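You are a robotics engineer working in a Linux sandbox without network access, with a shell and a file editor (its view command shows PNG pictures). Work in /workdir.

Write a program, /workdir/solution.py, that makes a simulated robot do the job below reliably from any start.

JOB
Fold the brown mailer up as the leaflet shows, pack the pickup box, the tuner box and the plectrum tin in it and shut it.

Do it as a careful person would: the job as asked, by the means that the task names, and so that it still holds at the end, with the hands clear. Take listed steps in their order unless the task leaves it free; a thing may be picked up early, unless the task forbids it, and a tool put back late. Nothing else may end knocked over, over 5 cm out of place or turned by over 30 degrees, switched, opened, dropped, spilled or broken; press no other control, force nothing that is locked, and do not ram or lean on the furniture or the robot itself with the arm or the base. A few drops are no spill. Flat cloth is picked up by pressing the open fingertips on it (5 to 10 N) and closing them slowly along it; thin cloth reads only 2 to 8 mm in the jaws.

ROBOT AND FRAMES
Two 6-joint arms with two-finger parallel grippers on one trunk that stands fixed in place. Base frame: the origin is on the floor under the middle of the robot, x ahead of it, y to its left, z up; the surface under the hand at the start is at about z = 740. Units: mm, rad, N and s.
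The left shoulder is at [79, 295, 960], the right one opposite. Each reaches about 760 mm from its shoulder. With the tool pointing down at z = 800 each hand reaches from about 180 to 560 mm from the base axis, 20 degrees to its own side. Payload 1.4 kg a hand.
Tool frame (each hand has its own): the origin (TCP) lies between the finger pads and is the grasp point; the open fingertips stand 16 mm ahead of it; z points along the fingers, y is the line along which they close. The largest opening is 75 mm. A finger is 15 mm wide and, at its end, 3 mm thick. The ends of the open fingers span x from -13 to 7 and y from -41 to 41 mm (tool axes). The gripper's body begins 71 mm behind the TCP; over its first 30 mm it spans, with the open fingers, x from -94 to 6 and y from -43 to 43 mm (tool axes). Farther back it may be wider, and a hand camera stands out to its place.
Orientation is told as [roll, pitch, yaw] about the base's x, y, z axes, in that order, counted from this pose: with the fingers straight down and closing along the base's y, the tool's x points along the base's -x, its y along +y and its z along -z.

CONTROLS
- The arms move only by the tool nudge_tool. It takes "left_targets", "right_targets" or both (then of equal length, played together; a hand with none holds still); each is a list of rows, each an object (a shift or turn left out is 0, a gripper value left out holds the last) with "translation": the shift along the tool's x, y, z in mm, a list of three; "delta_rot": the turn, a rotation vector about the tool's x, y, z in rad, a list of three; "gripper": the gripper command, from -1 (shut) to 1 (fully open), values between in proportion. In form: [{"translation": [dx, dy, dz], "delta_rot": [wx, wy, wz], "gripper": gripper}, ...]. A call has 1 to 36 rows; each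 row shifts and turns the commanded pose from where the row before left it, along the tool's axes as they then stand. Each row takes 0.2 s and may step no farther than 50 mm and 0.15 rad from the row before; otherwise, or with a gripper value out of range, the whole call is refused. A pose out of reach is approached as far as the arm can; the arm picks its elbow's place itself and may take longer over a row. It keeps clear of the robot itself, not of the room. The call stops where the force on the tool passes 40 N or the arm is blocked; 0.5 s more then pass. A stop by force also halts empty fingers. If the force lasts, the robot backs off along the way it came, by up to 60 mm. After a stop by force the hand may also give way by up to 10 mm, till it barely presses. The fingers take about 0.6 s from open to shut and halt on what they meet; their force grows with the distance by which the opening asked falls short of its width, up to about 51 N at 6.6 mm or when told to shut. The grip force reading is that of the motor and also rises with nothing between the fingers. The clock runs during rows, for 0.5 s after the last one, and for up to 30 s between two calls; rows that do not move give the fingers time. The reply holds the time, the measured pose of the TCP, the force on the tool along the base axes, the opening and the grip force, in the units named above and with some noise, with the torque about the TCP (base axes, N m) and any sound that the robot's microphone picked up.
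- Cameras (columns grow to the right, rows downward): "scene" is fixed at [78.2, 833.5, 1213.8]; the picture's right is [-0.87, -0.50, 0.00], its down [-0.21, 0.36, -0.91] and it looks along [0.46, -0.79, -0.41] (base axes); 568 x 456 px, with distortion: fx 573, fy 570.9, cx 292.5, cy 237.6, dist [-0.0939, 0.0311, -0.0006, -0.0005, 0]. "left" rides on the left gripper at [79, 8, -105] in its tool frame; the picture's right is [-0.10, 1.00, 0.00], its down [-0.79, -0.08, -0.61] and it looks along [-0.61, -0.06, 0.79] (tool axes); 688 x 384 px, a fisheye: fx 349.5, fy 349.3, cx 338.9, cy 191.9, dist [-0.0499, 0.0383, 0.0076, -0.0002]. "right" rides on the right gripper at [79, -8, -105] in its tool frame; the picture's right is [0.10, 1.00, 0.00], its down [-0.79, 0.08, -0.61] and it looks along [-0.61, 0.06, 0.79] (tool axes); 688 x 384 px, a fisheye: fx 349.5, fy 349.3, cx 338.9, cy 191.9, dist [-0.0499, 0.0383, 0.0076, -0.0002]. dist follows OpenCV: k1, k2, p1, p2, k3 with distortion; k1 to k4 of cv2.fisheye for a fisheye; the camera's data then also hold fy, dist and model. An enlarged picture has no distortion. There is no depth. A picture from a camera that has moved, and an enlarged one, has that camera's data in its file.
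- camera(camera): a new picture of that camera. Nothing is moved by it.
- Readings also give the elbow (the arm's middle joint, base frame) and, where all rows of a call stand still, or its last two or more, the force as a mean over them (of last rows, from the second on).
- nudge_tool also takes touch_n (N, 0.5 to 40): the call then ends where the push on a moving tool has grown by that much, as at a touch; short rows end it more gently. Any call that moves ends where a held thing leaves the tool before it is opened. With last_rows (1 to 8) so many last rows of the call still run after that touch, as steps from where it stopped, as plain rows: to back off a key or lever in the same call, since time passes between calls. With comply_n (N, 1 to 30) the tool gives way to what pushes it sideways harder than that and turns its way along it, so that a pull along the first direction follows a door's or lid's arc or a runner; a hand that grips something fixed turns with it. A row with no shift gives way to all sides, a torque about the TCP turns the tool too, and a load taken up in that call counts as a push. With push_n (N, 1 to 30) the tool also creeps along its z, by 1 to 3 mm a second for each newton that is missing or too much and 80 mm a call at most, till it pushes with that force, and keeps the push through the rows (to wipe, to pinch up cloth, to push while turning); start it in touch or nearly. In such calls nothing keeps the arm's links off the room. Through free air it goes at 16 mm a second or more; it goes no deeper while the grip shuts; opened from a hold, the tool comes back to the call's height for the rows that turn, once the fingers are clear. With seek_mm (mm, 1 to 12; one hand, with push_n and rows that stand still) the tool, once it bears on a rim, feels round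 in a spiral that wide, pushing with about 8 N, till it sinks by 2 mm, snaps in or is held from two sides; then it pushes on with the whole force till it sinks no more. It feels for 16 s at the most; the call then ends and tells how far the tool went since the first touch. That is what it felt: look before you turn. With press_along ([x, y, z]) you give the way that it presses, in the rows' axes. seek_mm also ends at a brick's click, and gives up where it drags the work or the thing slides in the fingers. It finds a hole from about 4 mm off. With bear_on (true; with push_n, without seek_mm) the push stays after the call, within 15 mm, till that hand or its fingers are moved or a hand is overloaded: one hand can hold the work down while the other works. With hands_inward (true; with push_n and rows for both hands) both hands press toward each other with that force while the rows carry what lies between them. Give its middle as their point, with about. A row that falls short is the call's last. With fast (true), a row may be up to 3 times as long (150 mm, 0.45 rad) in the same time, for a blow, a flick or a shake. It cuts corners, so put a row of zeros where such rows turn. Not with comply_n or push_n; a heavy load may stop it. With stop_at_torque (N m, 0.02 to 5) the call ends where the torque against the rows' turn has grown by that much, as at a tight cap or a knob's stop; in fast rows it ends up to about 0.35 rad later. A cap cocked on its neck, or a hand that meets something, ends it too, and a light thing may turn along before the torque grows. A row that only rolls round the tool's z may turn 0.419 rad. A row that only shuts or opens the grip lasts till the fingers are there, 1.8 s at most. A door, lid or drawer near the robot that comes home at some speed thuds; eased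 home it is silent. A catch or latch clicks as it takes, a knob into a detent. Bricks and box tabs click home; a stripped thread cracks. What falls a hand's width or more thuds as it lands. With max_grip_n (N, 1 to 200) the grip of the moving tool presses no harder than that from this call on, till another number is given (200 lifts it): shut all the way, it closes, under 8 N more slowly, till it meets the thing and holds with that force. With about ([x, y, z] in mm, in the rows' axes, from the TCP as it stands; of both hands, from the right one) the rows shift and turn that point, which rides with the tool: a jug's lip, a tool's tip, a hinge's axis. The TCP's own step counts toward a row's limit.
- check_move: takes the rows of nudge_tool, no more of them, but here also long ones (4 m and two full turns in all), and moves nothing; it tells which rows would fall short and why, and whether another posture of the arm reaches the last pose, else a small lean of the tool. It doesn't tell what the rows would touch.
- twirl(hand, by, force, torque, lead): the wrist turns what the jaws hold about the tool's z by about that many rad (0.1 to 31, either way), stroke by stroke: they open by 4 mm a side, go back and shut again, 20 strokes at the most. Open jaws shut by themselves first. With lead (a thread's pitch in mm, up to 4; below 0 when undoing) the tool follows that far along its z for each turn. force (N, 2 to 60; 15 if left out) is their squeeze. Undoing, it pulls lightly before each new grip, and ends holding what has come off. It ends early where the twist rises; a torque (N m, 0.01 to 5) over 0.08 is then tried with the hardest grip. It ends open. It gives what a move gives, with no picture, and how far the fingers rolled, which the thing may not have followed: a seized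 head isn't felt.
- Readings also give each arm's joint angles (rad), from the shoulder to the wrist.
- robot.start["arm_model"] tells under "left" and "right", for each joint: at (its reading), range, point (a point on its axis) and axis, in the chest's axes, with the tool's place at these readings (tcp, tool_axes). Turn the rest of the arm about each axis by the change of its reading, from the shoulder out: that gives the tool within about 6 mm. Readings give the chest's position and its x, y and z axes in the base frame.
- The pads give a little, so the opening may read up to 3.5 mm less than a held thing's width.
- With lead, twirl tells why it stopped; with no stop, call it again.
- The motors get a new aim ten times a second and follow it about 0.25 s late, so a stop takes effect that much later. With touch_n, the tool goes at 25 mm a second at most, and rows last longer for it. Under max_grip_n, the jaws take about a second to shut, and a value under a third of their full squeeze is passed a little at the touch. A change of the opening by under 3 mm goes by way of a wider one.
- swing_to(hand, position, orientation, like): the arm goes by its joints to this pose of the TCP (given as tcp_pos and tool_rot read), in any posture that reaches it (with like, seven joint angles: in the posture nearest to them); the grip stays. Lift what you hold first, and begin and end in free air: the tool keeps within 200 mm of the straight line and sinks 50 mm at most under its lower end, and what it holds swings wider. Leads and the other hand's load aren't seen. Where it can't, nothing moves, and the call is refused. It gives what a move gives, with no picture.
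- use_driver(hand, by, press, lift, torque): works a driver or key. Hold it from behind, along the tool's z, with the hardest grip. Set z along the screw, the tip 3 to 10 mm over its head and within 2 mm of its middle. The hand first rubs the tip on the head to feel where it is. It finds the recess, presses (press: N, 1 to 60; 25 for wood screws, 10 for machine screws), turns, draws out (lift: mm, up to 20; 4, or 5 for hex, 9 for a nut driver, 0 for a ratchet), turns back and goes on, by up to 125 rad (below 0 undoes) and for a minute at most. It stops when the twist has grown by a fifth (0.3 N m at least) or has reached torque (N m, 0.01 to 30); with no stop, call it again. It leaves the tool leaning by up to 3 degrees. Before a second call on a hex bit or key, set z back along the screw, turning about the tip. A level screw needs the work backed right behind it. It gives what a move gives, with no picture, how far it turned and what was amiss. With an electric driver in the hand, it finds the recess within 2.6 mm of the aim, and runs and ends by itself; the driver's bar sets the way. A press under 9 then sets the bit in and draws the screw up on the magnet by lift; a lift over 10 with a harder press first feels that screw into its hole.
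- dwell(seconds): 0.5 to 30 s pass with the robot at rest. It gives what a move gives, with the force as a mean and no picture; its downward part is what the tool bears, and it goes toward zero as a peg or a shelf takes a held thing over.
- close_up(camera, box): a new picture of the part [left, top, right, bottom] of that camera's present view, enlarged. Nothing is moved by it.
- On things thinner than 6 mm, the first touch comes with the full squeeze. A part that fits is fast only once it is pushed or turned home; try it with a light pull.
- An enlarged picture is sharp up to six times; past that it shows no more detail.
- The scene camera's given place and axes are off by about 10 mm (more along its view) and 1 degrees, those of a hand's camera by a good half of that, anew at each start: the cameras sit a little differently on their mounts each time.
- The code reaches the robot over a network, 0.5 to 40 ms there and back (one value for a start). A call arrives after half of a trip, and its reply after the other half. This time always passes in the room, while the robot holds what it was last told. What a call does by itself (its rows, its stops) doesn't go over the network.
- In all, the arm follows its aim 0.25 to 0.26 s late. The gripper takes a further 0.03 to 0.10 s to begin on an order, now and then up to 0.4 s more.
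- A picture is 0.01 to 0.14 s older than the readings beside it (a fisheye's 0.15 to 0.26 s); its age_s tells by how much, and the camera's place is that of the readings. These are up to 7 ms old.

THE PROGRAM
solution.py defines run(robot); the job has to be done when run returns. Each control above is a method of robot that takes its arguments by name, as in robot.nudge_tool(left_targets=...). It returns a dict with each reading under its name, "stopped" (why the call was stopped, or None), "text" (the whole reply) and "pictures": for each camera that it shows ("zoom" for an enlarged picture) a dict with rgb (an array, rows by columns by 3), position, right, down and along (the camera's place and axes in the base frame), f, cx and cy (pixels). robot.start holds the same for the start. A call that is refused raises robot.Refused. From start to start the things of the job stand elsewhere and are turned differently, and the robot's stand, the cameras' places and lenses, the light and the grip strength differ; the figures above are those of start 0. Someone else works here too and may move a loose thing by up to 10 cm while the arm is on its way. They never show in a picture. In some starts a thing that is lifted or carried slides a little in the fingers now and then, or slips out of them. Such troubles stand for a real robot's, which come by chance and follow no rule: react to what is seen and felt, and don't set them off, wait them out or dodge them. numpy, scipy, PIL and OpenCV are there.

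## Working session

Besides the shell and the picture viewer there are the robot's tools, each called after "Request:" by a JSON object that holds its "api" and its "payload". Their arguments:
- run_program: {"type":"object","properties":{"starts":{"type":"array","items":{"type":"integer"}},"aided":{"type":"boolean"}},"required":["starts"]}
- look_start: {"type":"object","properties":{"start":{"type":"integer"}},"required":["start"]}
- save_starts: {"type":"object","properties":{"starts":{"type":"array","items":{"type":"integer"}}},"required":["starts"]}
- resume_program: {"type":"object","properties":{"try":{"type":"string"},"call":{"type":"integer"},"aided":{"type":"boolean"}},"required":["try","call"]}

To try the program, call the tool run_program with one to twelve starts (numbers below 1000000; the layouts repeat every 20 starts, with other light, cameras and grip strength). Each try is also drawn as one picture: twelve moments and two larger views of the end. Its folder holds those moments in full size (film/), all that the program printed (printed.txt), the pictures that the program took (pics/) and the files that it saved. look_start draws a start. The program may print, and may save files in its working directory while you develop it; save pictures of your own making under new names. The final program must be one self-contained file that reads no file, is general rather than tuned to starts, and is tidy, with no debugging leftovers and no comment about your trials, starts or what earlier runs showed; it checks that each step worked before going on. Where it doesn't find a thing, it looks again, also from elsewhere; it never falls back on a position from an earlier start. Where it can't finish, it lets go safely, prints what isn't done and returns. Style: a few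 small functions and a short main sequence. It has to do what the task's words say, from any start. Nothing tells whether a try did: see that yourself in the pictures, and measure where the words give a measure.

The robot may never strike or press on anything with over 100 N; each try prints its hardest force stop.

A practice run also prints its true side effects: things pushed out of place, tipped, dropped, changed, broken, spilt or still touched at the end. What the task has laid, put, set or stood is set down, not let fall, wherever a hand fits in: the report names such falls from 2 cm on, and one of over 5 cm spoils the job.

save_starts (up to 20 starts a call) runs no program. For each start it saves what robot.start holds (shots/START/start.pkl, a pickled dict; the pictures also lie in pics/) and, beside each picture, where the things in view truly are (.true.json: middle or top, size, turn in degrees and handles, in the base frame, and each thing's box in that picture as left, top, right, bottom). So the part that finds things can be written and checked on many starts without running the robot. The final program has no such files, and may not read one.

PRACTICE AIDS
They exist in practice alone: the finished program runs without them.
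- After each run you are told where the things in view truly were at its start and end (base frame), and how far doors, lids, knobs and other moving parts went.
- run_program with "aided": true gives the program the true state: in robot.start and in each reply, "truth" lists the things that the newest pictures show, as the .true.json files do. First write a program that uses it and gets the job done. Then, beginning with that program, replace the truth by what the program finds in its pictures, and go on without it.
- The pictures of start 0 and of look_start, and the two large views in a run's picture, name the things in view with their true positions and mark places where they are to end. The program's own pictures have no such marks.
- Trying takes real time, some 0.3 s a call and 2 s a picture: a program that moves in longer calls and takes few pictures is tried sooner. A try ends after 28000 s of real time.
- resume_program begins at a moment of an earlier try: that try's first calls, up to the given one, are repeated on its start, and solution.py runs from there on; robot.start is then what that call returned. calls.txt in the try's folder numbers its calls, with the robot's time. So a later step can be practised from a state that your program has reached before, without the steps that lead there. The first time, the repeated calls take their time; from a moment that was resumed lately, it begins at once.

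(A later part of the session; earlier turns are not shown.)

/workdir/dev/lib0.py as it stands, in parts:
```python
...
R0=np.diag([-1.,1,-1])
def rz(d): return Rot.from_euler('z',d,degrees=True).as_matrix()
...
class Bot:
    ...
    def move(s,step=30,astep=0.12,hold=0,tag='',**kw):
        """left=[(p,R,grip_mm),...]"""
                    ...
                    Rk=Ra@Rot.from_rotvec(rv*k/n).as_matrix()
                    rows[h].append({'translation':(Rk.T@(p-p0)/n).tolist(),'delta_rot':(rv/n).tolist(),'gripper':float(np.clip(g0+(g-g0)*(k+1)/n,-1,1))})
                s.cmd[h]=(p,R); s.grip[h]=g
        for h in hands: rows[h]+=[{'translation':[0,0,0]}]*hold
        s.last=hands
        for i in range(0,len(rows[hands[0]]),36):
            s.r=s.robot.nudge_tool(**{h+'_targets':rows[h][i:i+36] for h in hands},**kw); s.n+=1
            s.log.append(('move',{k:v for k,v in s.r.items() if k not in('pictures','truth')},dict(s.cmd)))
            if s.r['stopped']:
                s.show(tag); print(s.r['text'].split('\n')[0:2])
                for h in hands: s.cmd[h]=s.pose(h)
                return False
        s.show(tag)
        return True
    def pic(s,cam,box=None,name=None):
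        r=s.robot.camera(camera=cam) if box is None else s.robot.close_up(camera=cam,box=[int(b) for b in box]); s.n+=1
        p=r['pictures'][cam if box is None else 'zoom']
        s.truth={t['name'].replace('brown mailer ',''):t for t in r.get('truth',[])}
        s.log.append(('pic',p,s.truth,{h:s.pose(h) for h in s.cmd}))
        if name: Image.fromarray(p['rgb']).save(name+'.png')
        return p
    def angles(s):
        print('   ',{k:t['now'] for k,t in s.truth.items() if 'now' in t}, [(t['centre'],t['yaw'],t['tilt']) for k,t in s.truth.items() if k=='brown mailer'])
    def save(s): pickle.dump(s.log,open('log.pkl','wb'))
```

```bash
cd /workdir; head -5 runs/004_start0/printed.txt; python3 -c "
import pickle
L=pickle.load(open('runs/004_start0/log.pkl','rb'))
for l in L:
    if l[0]=='move': print([x for x in l[1]['text'].split('\n') if not x.startswith(('right_','chest','left_ft','left_wr','left_gr','left_el','left_mean'))])
"
```

```text
[1]  2.5 | r [ 298.4 -329.6  998.2] e[-1.6  0.4 -1.8] a[-0.4  0.3  0. ] F[ 0.1  0.  -0.6] w75.1  
[2]  3.6 | l [341.8 182.4 969.1] e[-18.2  52.4 -30.9] a[ -3.4 -18.8  13.6] F[-3.4  2.6 -1.1] w75.1  
    {'front wall': 0.0, 'left front ear': -0.0, 'left outer wall': -0.0, 'left wall top': -0.0, 'back wall': -0.0, 'right front ear': -0.0} [([378.0, 131.0, 741.0], -112.0, 0)]
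[5]  5.2 | l [352.3 180.4 964.4] e[-77.7  80.4  14.4] a[ -3.9 -19.   13.7] F[ 3.7 -1.9  1. ] w75.1  
    {'front wall': 0.0, 'left front ear': -0.0, 'left outer wall': -0.0, 'left wall top': -0.0, 'back wall': -0.0, 'left back ear': 0.0, 'right front ear': -0.0} [([378.0, 131.0, 741.0], -112.0, 0)]
['time_s: 2.5', 'left_tcp_pos: [332.5, 212.7, 951.5]', 'left_tool_rot: [0.0, 0.002, 0.002]', 'left_joint angles: [0.269, 0.22, 0.0, 1.693, 1.23, 1.569, 0.271]', "right joints allow a turn about the tool's z of: [2.269, -2.094]"]
['time_s: 3.6', 'left_tcp_pos: [341.8, 182.4, 969.1]', 'left_tool_rot: [0.028, 0.192, -0.134]', 'left_joint angles: [0.356, 0.475, 0.0, 1.328, 1.531, 1.555, 0.218]', 'left hand out of reach, approached as far as the arm can: row 3 (row 3: joint 4 at its end (1 is at the shoulder); short by 13.0 mm and 0.087 rad)', "left joints allow a turn about the tool's z of: [2.269, -1.92]"]
['time_s: 5.2', 'left_tcp_pos: [352.3, 180.4, 964.4]', 'left_tool_rot: [0.021, 0.187, -0.135]', 'left_joint angles: [0.349, 0.517, 0.0, 1.285, 1.529, 1.552, 0.211]', 'left hand out of reach, approached as far as the arm can: row 1 (row 1: joint 4 at its end (1 is at the shoulder); short by 12.0 mm and 0.0 rad)', "left joints allow a turn about the tool's z of: [2.269, -1.92]"]
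['time_s: 7.3', 'left_tcp_pos: [248.1, 198.8, 873.8]', 'left_tool_rot: [0.026, 0.189, -0.138]', 'left_joint angles: [0.417, 0.213, 0.0, 2.079, 1.038, 1.545, 0.274]', "left joints allow a turn about the tool's z of: [2.443, -1.745]"]
['time_s: 9.3', 'left_tcp_pos: [301.4, 291.1, 866.8]', 'left_tool_rot: [0.019, 0.187, -0.136]', 'left_joint angles: [0.07, 0.325, 0.0, 1.96, 1.04, 1.602, -0.065]', "left joints allow a turn about the tool's z of: [2.094, -2.269]"]
['time_s: 12.1', 'left_tcp_pos: [279.7, 82.7, 867.8]', 'left_tool_rot: [0.022, 0.183, -0.139]', 'left_joint angles: [0.67, 0.517, 0.0, 1.672, 1.122, 1.497, 0.522]', "left joints allow a turn about the tool's z of: [2.618, -1.571]"]
['time_s: 14.0', 'left_tcp_pos: [413.4, 146.9, 910.9]', 'left_tool_rot: [0.015, 0.183, -0.136]', 'left_joint angles: [0.37, 0.85, 0.0, 0.942, 1.531, 1.545, 0.23]', 'left hand out of reach, approached as far as the arm can: row 6 (row 6: joint 4 at its end (1 is at the shoulder); short by 20.0 mm and 0.0 rad)', "left joints allow a turn about the tool's z of: [2.269, -1.745]"]
['time_s: 16.4', 'left_tcp_pos: [244.0, 252.8, 865.9]', 'left_tool_rot: [-0.073, -0.232, 0.176]', 'left_joint angles: [0.183, -0.304, 0.0, 2.532, 0.668, 1.583, 0.347]', "left hand out of reach, approached as far as the arm can: row 8 (row 8: the arm would meet the robot's body; short by 21.0 mm and 0.052 rad)", "left joints allow a turn about the tool's z of: [0.0, -1.745]"]
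['time_s: 17.8', 'left_tcp_pos: [243.6, 252.9, 865.9]', 'left_tool_rot: [-0.068, -0.234, 0.171]', 'left_joint angles: [0.187, -0.304, 0.0, 2.534, 0.668, 1.588, 0.347]', "left hand out of reach, approached as far as the arm can: row 1 (row 1: the arm would meet the robot's body; short by 0.0 mm and 0.105 rad)", "left joints allow a turn about the tool's z of: [0.0, -1.745]"]
['time_s: 19.3', 'left_tcp_pos: [244.2, 252.8, 865.6]', 'left_tool_rot: [-0.071, -0.235, 0.171]', 'left_joint angles: [0.183, -0.304, 0.0, 2.534, 0.665, 1.585, 0.344]', "left hand out of reach, approached as far as the arm can: row 1 (row 1: the arm would meet the robot's body; short by 0.0 mm and 0.105 rad)", "left joints allow a turn about the tool's z of: [0.0, -1.745]"]
['time_s: 20.7', 'left_tcp_pos: [244.2, 252.8, 865.5]', 'left_tool_rot: [-0.075, -0.235, 0.175]', 'left_joint angles: [0.182, -0.305, 0.0, 2.536, 0.663, 1.581, 0.346]', "left hand out of reach, approached as far as the arm can: row 1 (row 1: the arm would meet the robot's body; short by 0.0 mm and 0.105 rad)", "left joints allow a turn about the tool's z of: [0.0, -1.745]"]
['time_s: 22.1', 'left_tcp_pos: [244.0, 252.5, 865.4]', 'left_tool_rot: [-0.075, -0.235, 0.175]', 'left_joint angles: [0.183, -0.305, 0.0, 2.536, 0.663, 1.583, 0.347]', "left hand out of reach, approached as far as the arm can: row 1 (row 1: the arm would meet the robot's body; short by 0.0 mm and 0.105 rad)", "left joints allow a turn about the tool's z of: [0.0, -1.745]"]
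['time_s: 26.3', 'left_tcp_pos: [242.1, 254.8, 864.9]', 'left_tool_rot: [-0.199, 0.134, 2.03]', 'left_joint angles: [0.009, -0.613, 0.0, 2.761, 0.754, 1.543, 2.054]', 'left hand out of reach, approached as far as the arm can: row 17 (row 17: joint 6 at its end (1 is at the shoulder); short by 1.0 mm and 0.105 rad)', "left joints allow a turn about the tool's z of: [1.745, 0.0]"]
```

View /workdir/runs/004_start0/film.png

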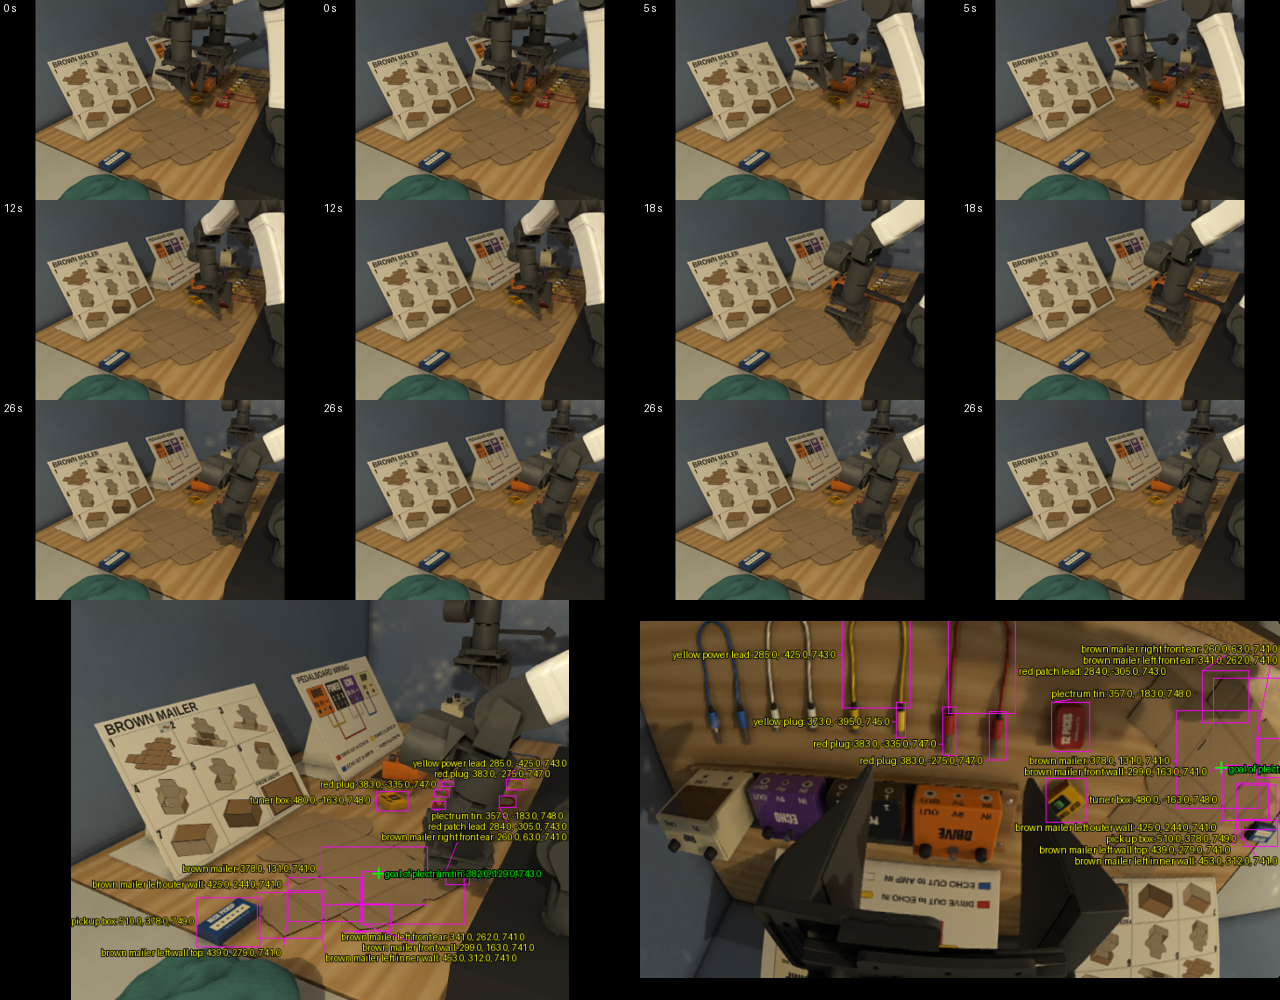

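```bash
cd /workdir/runs/004_start0; python3 -c "
from PIL import Image; import numpy as np
a=[np.array(Image.open(f'top{i}.png')) for i in range(6)]
Image.fromarray(np.vstack([np.hstack(a[i:i+2]) for i in (0,2,4)])).save('/tmp/t.png')
print(Image.open('topz.png').size)
a=[np.array(Image.open(f'g{i}.png')) for i in range(6)]
Image.fromarray(np.vstack([np.hstack(a[i:i+3]) for i in (0,3)])).save('/tmp/g.png')
"
```

```text
(688, 688)
```

View /tmp/t.png

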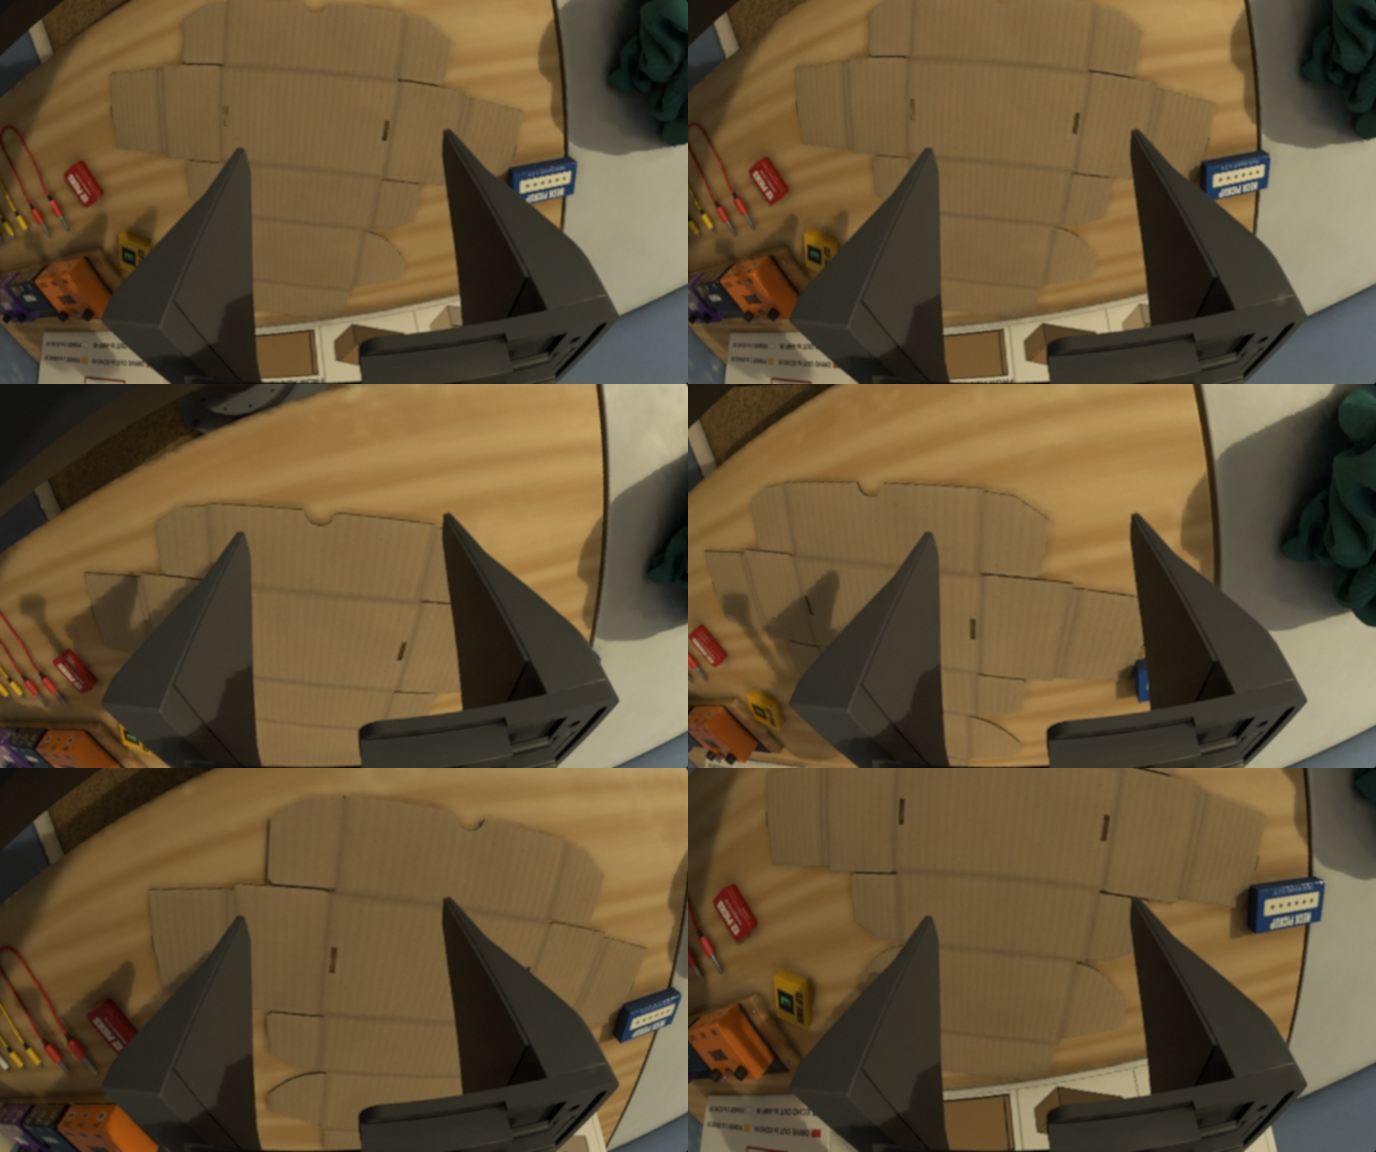

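View /tmp/g.png

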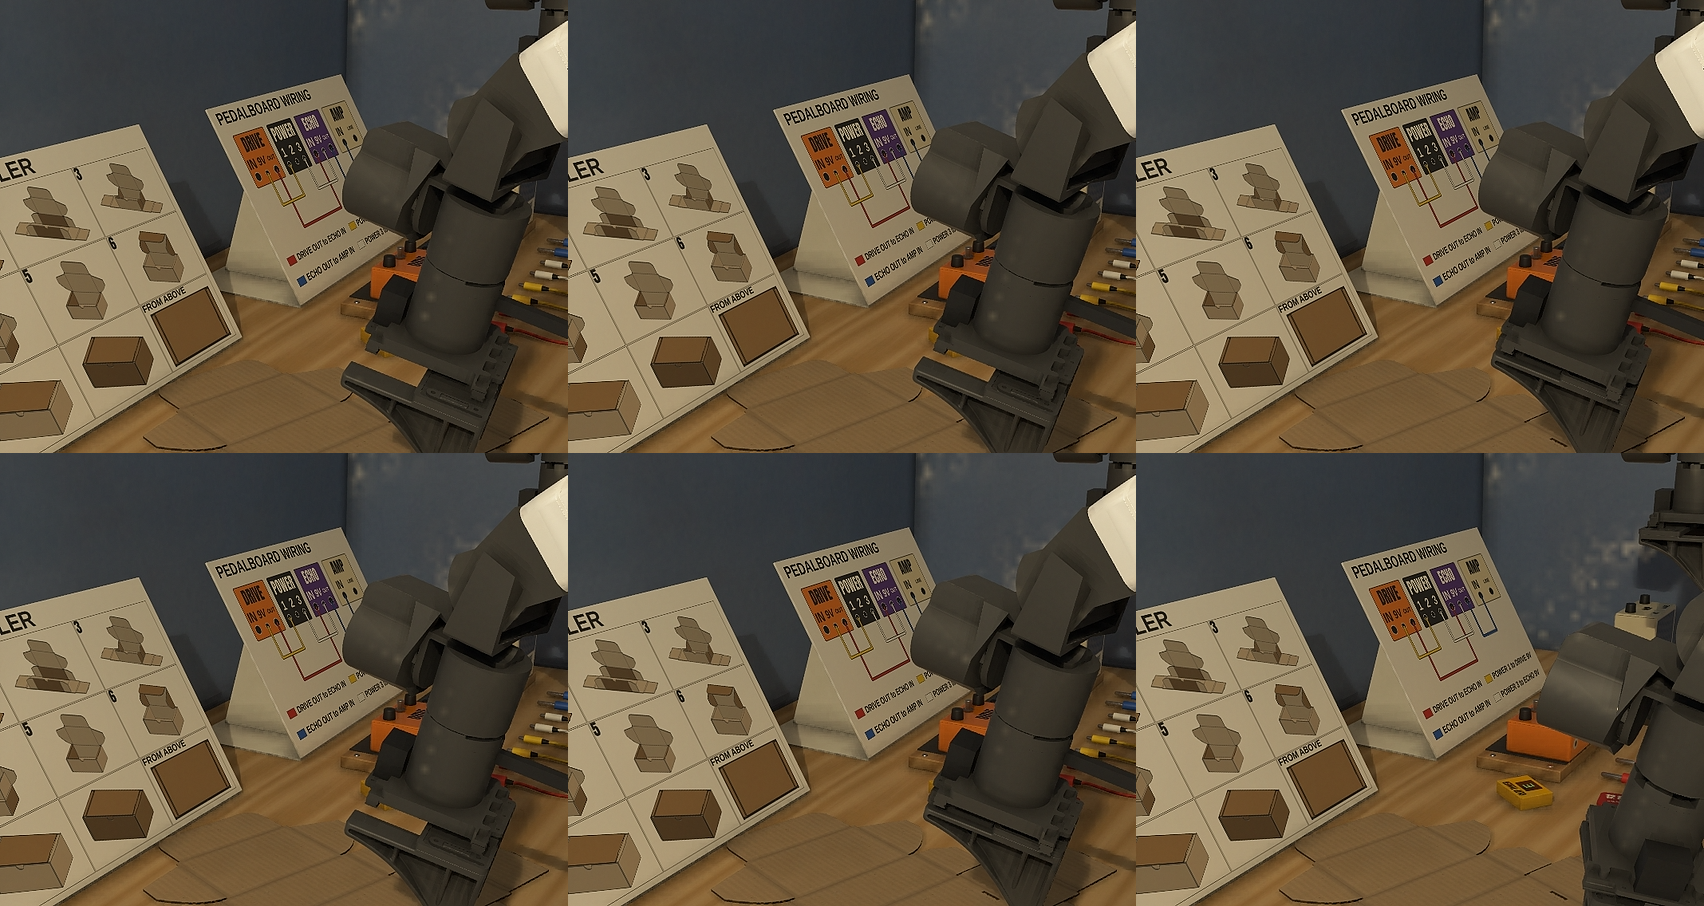

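```bash
cd /workdir; cat > dev/kin.py <<'EOF'
import numpy as np, pickle
from scipy.spatial.transform import Rotation as Rot
J=[0,1,3,4,5,6]
def rod(a,t):
    K=np.array([[0,-a[2],a[1]],[a[2],0,-a[0]],[-a[1],a[0],0]])
    return np.eye(3)+np.sin(t)*K+(1-np.cos(t))*K@K
class Kin:
    def __init__(s,m,chest=(0,0,960)):
        s.at=np.array(m['at'])[J]; s.rng=np.array(m['range'])[J]
        s.pt=np.array(m['point'])[J]+chest; s.ax=np.array(m['axis'])[J]; s.ax/=np.linalg.norm(s.ax,axis=1)[:,None]
        s.tcp=np.array(m['tcp'])+chest; s.R=Rot.from_matrix(np.array(m['tool_axes']).T).as_matrix()
    def fk(s,q,full=False):
        R=np.eye(3); t=np.zeros(3); P=[];A=[];T=[]
        for i in range(6):
            P.append(R@s.pt[i]+t); A.append(R@s.ax[i])
            Ri=rod(s.ax[i],q[i]-s.at[i]); t=t+R@(s.pt[i]-Ri@s.pt[i]); R=R@Ri
            T.append((R,t))
        p=R@s.tcp+t
        if full: return p,R@s.R,np.array(P),np.array(A),T
        return p,R@s.R
    def ik(s,p,R,q=None,clip=False):
        q=s.at.copy() if q is None else np.array(q,float)
        for it in range(60):
            p1,R1,P,A,_=s.fk(q,True)
            e=np.r_[p-p1,150*Rot.from_matrix(R@R1.T).as_rotvec()]
            if np.linalg.norm(e)<0.05: break
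            Jm=np.vstack([np.cross(A,p1-P).T,150*A.T])
            d=np.linalg.solve(Jm.T@Jm+25*np.eye(6),Jm.T@e)
            q=q+d*min(1,0.4/np.abs(d).max())
            if clip: q=np.clip(q,s.rng[:,0],s.rng[:,1])
        margin=np.minimum(q-s.rng[:,0],s.rng[:,1]-q)
        return q,np.linalg.norm(e),margin
if __name__=='__main__':
    np.set_printoptions(precision=3,suppress=True)
    st=pickle.load(open('shots/0/start.pkl','rb'))
    L=pickle.load(open('runs/004_start0/log.pkl','rb'))
    k=Kin(st['arm_model']['left'])
    for l in L:
        if l[0]=='move':
            r=l[1]; p,R=k.fk(np.array(r['left_joint angles'])[J])
            print(p-r['left_tcp_pos'], Rot.from_matrix(R@np.diag([-1,1,-1])).as_euler('xyz')-r['left_tool_rot'])
    for h in ['left','right']:
        k=Kin(st['arm_model'][h]); p,R,P,A,_=k.fk(np.array([0,0,np.pi/2,0,np.pi/2,0]),True); print(p,R,P,A,sep='\n')
EOF
python3 dev/kin.py
```

```text
[-0.174 -0.301  0.232] [-0.001 -0.    -0.   ]
[-0.257 -0.045  0.221] [-0.001 -0.001 -0.   ]
[-0.26   0.195 -0.322] [0.001 0.002 0.001]
[-0.018  0.181 -0.24 ] [ 0.001 -0.001 -0.   ]
[0.326 0.014 0.143] [ 0.    -0.002 -0.   ]
[-0.133 -0.201  0.214] [-0.001  0.    -0.001]
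[ 0.465  0.487 -0.165] [ 0.002 -0.001 -0.   ]
[ 0.411 -0.071  0.487] [-0.001 -0.003 -0.002]
[ 0.111  0.036 -0.071] [-0.    -0.001 -0.001]
[0.295 0.378 0.311] [-0.    -0.002  0.   ]
[ 0.113 -0.156  0.176] [-0.001 -0.001 -0.001]
[0.34  0.242 0.254] [ 0.001 -0.002 -0.001]
[0.277 0.047 0.12 ] [-0.002  0.001 -0.002]
[ 565.298  299.983 1239.971]
[[ 0.  0.  1.]
 [ 0.  1. -0.]
 [-1.  0.  0.]]
[[  60.     300.     919.1  ]
 [  80.014  300.026  960.   ]
 [  79.985  299.977 1223.982]
 [ 325.021  299.944 1283.989]
 [ 398.959  300.001 1323.407]
 [ 434.321  300.012 1283.942]]
[[ 0.  0. -1.]
 [ 0.  1.  0.]
 [ 0.  1. -0.]
 [ 0.  1. -0.]
 [-0.  0.  1.]
 [-1.  0. -0.]]
[ 565.29  -300.058 1239.879]
[[-0.  0.  1.]
 [-0.  1. -0.]
 [-1. -0. -0.]]
[[  60.    -300.     919.1  ]
 [  80.02  -300.004  960.   ]
 [  79.988 -299.984 1223.937]
 [ 325.031 -300.028 1283.923]
 [ 399.017 -299.982 1323.409]
 [ 434.331 -300.047 1283.902]]
[[ 0.  0.  1.]
 [ 0.  1.  0.]
 [ 0.  1.  0.]
 [ 0.  1. -0.]
 [-0.  0. -1.]
 [ 1. -0. -0.]]
```

```bash
cd /workdir; cat >> dev/lib0.py <<'EOF'
def project(p,X):
    X=np.atleast_2d(X)-p['position']; x,y,z=X@p['right'],X@p['down'],X@p['along']
    d=p.get('dist'); m=p.get('model')
    if m=='fisheye':
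        r=np.hypot(x,y)+1e-9; t=np.arctan2(r,z); k=t*(1+d[0]*t**2+d[1]*t**4+d[2]*t**6+d[3]*t**8)/r; u,v=x*k,y*k
    else:
        u,v=x/z,y/z
        if m=='radial':
            r2=u*u+v*v; k=1+d[0]*r2+d[1]*r2**2+d[4]*r2**3
            u,v=u*k+2*d[2]*u*v+d[3]*(r2+2*u*u),v*k+d[2]*(r2+2*v*v)+2*d[3]*u*v
    return np.stack([p['cx']+p['f']*u,p['cy']+p.get('fy',p['f'])*v],-1)
def zoom(b,X,half,name=None):
    p=b.robot.start['pictures'].get('scene') if not hasattr(b,'sc') else b.sc
    if p is None: p=b.sc=b.pic('scene')
    c=project(p,X)[0]; h=half*p['f']/((np.array(X)-p['position'])@p['along'])
    H,W=p['rgb'].shape[:2]
    return b.pic('scene',[max(0,c[0]-h*1.25),max(0,c[1]-h),min(W,c[0]+h*1.25),min(H,c[1]+h)],name)
EOF
sed -i "s/            if s.r\['stopped'\]:/            if s.r['stopped'] or 'out of reach' in s.r['text']:/; s/print(s.r\['text'\].split('\\\\n')\[0:2\])/print([l for l in s.r['text'].split('\\\\n') if not l.startswith(('left_','right_','chest','time_s')) and 'joints allow' not in l])/" dev/lib0.py; grep -n "stopped" dev/lib0.py
cat > dev/e1.py <<'EOF'
def run(robot):
    b=Bot(robot)
    b.move(right=[([300,-330,1000],R0)])
    for i,(x,y,z) in enumerate([(400,130,940),(450,100,900),(350,150,940),(410,250,860),(330,20,860),(480,90,860)]):
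        R=rz(-22)@R0
        b.move(left=[([x,y,z],R)],hold=2)
        b.pic('left',[150,0,530,300],name=f'top{i}'); b.angles()
    P=np.array([430,250,880])
    for i,(a,g) in enumerate([(-30,75),(-30,0),(60,75),(60,0),(15,40),(-75,40),(-120,75),(-120,0)]):
        b.move(left=[(P,rz(a)@R0,g)],hold=4)
        zoom(b,P+[20,0,50],90,f'g{i}')
        zoom(b,P+[0,0,15],45,f'h{i}')
    b.save()
EOF
cat dev/lib0.py dev/e1.py > solution.py
```

```text
18:        print(f"[{s.n}] {tag}",r['time_s'],*[f"| {h[0]} {s.pose(h)[0]} e{s.pose(h)[0]-s.cmd[h][0]} a{np.degrees(Rot.from_matrix(s.pose(h)[1]@s.cmd[h][1].T).as_rotvec())} F{np.array(r[h+'_ft_force'])} w{r[h+'_grip_width']}" for h in s.last],r['stopped'] or '', [l for l in r['text'].split('\n') if 'sound' in l or 'heard' in l] or '')
47:            if s.r['stopped'] or 'out of reach' in s.r['text']:
```

Request:
{"api": "run_program", "payload": {"starts": [0], "aided": true}}

```text
start 0: the program ran to its end; ended at 43 s after 37 calls; force stops 0; side effects: none; picture: runs/005_start0/film.png
truly, at the start (base frame, mm): brown mailer middle [378.0, 131.0, 741.0], turned -112.0 degrees; pickup box middle [510.0, 378.0, 749.0], turned -94.0 degrees; brown mailer inside top [382.0, 129.0, 743.0], turned -112.0 degrees; tuner box middle [480.0, -163.0, 748.0], turned -37.0 degrees; plectrum tin middle [357.0, -183.0, 748.0], turned -171.0 degrees; brown mailer right inner wall middle [304.0, -51.0, 741.0], turned to -0.0 degrees (shut 90.0, open 0.0); brown mailer left front ear middle [341.0, 262.0, 741.0], turned to -0.0 degrees (shut 90.0, open 0.0); brown mailer right wall top middle [318.0, -17.0, 741.0], turned to -0.0 degrees (shut 90.0, open 0.0); brown mailer front wall middle [299.0, 163.0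, 741.0], turned to 0.0 degrees (shut 90.0, open 0.0); brown mailer right outer wall middle [332.0, 17.0, 741.0], turned to 0.0 degrees (shut 90.0, open 0.0); brown mailer left outer wall middle [425.0, 244.0, 741.0], turned to -0.0 degrees (shut 90.0, open 0.0); brown mailer right back ear middle [415.0, -1.0, 741.0], turned to 0.0 degrees (shut 90.0, open 0.0); brown mailer left wall top middle [439.0, 279.0, 741.0], turned to -0.0 degrees (shut 90.0, open 0.0); brown mailer right front ear middle [260.0, 63.0, 741.0], turned to -0.0 degrees (shut 90.0, open 0.0); brown mailer left inner wall middle [453.0, 312.0, 741.0], turned to -0.0 degrees (shut 90.0, open 0.0); brown mailer left back ear middle [497.0, 198.0, 741.0], turned to 0.0 degrees (shut 90.0, open 0.0)
truly, at the end (base frame, mm): brown mailer middle [378.0, 131.0, 741.0], turned -112.0 degrees; pickup box middle [510.0, 378.0, 749.0], turned -94.0 degrees; brown mailer inside top [382.0, 129.0, 743.0], turned -112.0 degrees; tuner box middle [480.0, -163.0, 748.0], turned -37.0 degrees; plectrum tin middle [357.0, -183.0, 748.0], turned -171.0 degrees; brown mailer left outer wall middle [425.0, 244.0, 741.0], turned to -0.0 degrees (shut 90.0, open 0.0); brown mailer left wall top middle [439.0, 279.0, 741.0], turned to -0.0 degrees (shut 90.0, open 0.0); brown mailer left inner wall middle [453.0, 312.0, 741.0], turned to -0.0 degrees (shut 90.0, open 0.0); brown mailer left back ear middle [497.0, 198.0, 741.0], turned to 0.0 degrees (shut 90.0, open 0.0); brown mailer left front ear middle [341.0, 262.0, 741.0], turned to -0.0 degrees (shut 90.0, open 0.0); brown mailer back wall middle [457.0, 98.0, 741.0], turned to -0.0 degrees (shut 90.0, open 0.0); brown mailer front wall middle [299.0, 163.0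, 741.0], turned to 0.0 degrees (shut 90.0, open 0.0); brown mailer left lid wing middle [573.0, 161.0, 741.0], turned to 0.0 degrees (shut 90.0, open 0.0); brown mailer lid middle [535.0, 66.0, 741.0], turned to -0.0 degrees (shut 90.0, open 0.0); red patch lead middle [284.0, -305.0, 743.0]; red plug middle [383.0, -335.0, 747.0], turned -90.0 degrees
truly, parts that move: brown mailer right inner wall turns from 90 (shut) to 0 (open) degrees: -0 at the start, -0 to -0 on the way, -0 at the end; brown mailer left front ear turns from 90 (shut) to 0 (open) degrees: -0 at the start, -0 to -0 on the way, -0 at the end; brown mailer right wall top turns from 90 (shut) to 0 (open) degrees: -0 at the start, -0 to -0 on the way, -0 at the end; brown mailer front wall turns from 90 (shut) to 0 (open) degrees: 0 at the start, 0 to 0 on the way, 0 at the end; brown mailer right outer wall turns from 90 (shut) to 0 (open) degrees: 0 at the start, 0 to 0 on the way, 0 at the end; brown mailer left outer wall turns from 90 (shut) to 0 (open) degrees: -0 at the start, -0 to -0 on the way, -0 at the end; brown mailer right back ear turns from 90 (shut) to 0 (open) degrees: 0 at the start, 0 to 0 on the way, 0 at the end; brown mailer left wall top turns from 90 (shut) to 0 (open) degrees: -0 at the start, -0 to -0 on the way, -0 at the end
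902.3] e[0.5 0.3 2.3] a[-0.3 -0.4  0.1] F[-1.3  0.7  0.3] w75.1  
    {'back wall': -0.0, 'lid': -0.0, 'left back ear': 0.0, 'right back ear': 0.0, 'left lid wing': 0.0, 'right lid wing': 0.0, 'left outer wall': -0.0, 'right outer wall': 0.0, 'front wall': 0.0, 'tuck flap': -0.0, 'left wall top': -0.0} [([378.0, 131.0, 741.0], -112.0, 0)]
[6]  9.4 | l [350.6 149.2 939.3] e[ 0.6 -0.8 -0.7] a[-0.1  0.   0.2] F[ 3.1 -2.1  1.4] w75.1  
    {'front wall': 0.0, 'left front ear': -0.0, 'back wall': -0.0, 'left outer wall': -0.0, 'right front ear': -0.0, 'right outer wall': 0.0, 'left back ear': 0.0, 'left wall top': -0.0, 'right back ear': 0.0, 'right wall top': -0.0} [([378.0, 131.0, 741.0], -112.0, 0)]
[8]  11.8 | l [409.7 250.9 859.2] e[-0.3  0.9 -0.8] a[ 0.2 -0.1  0.3] F[-2.   0.1 -0.1] w75.1  
    {'left outer wall': -0.0, 'left wall top': -0.0, 'left front ear': -0.0, 'left inner wall': -0.0, 'left back ear': 0.0, 'front wall': 0.0, 'back wall': -0.0, 'left lid wing': 0.0, 'lid': -0.0} [([378.0, 131.0, 741.0], -112.0, 0)]
[10]  15.0 | l [328.5  19.1 861.4] e[-1.5 -0.9  1.4] a[-0.6 -0.1 -0. ] F[0.2 0.1 0.1] w75.1  
    {'right outer wall': 0.0, 'right wall top': -0.0, 'right inner wall': -0.0, 'right front ear': -0.0, 'right back ear': 0.0, 'front wall': 0.0, 'back wall': -0.0, 'right lid wing': 0.0, 'lid': -0.0} [([378.0, 131.0, 741.0], -112.0, 0)]
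[12]  17.6 | l [479.6  89.8 862.1] e[-0.4 -0.2  2.1] a[-0.3 -0.3  0.3] F[-2.1  0.4 -0.8] w75.1  
    {'back wall': -0.0, 'lid': -0.0, 'left back ear': 0.0, 'right back ear': 0.0, 'left lid wing': 0.0, 'right lid wing': 0.0, 'tuck flap': -0.0, 'left outer wall': -0.0, 'right outer wall': 0.0, 'left wall top': -0.0, 'front wall': 0.0} [([378.0, 131.0, 741.0], -112.0, 0)]
[14]  20.5 | l [427.3 248.6 878.5] e[-2.7 -1.4 -1.5] a[0.3 0.4 0.1] F[ 1.1 -0.5  0. ] w75.1  
[17]  22.9 | l [427.2 248.  879.6] e[-2.8 -2.  -0.4] a[0.2 0.2 0.1] F[-0.8 -0.8 -0.6] w0.0  
[20]  27.5 | l [429.3 248.5 878.4] e[-0.7 -1.5 -1.6] a[-0.   0.3 -0.2] F[ 0.9 -0.4 -0.3] w75.0  
[23]  30.0 | l [429.  248.9 878.2] e[-1.  -1.1 -1.8] a[ 0.   0.3 -0.1] F[ 0.2  0.2 -0.6] w0.2  
[26]  33.1 | l [430.  250.6 879.6] e[ 0.   0.6 -0.4] a[ 0.  -0.1  0.2] F[ 0.5 -0.2 -0.2] w39.9  
[29]  37.7 | l [429.6 250.6 878.1] e[-0.4  0.6 -1.9] a[0.  0.3 0. ] F[ 1.3  0.1 -0.1] w39.9  
[32]  40.9 | l [430.  250.1 878.6] e[ 0.   0.1 -1.4] a[0.1 0.2 0.1] F[ 1.4 -1.1  0.1] w75.0  
[35]  43.2 | l [429.7 250.6 879.5] e[-0.3  0.6 -0.5] a[0.  0.  0.2] F[ 0.6  0.6 -0.6] w0.0
```

```bash
cd /workdir; cat > dev/sheet.py <<'EOF'
import sys,glob,numpy as np
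from PIL import Image,ImageDraw
# sheet.py out cols width files...
out,cols,w=sys.argv[1],int(sys.argv[2]),int(sys.argv[3])
ims=[]
for f in sys.argv[4:]:
    im=Image.open(f).convert('RGB'); im=im.resize((w,int(im.height*w/im.width)),Image.LANCZOS)
    a=np.array(im)/255.; g=np.log(0.45)/np.log(np.clip(np.median(a),0.05,0.45)); im=Image.fromarray((255*a**g).astype('uint8'))
    ImageDraw.Draw(im).text((3,3),f.split('/')[-1][:-4],fill=(255,255,0)); ims.append(im)
h=max(i.height for i in ims); rows=-(-len(ims)//cols)
S=Image.new('RGB',(cols*w,rows*h))
for k,im in enumerate(ims): S.paste(im,(k%cols*w,k//cols*h))
S.save(out)
EOF
python3 dev/sheet.py /tmp/g.png 4 420 runs/005_start0/g[0-7].png runs/005_start0/h[0-7].png
cat > /tmp/r.py <<'EOF'
exec(open('dev/lib0.py').read())
L=pickle.load(open('runs/005_start0/log.pkl','rb'))
P=[l[1] for l in L if l[0]=='pic']
u,v=np.meshgrid(np.arange(-150,310,.5),np.arange(260,-260,-.5))
X=np.stack([u.ravel(),v.ravel(),0*u.ravel()],1)@rz(-22).T+[378,131,743]
out=[]
for p in P[:6]:
    m=project(p,X).reshape(*u.shape,2).astype('f4')
    out.append(cv2.remap(p['rgb'],m[...,0],m[...,1],cv2.INTER_LINEAR))
for i,o in enumerate(out): Image.fromarray(o).save(f'/tmp/r{i}.png')
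EOF
python3 /tmp/r.py; python3 dev/sheet.py /tmp/t.png 3 560 /tmp/r[0-5].png
```

```text
(no output)
```

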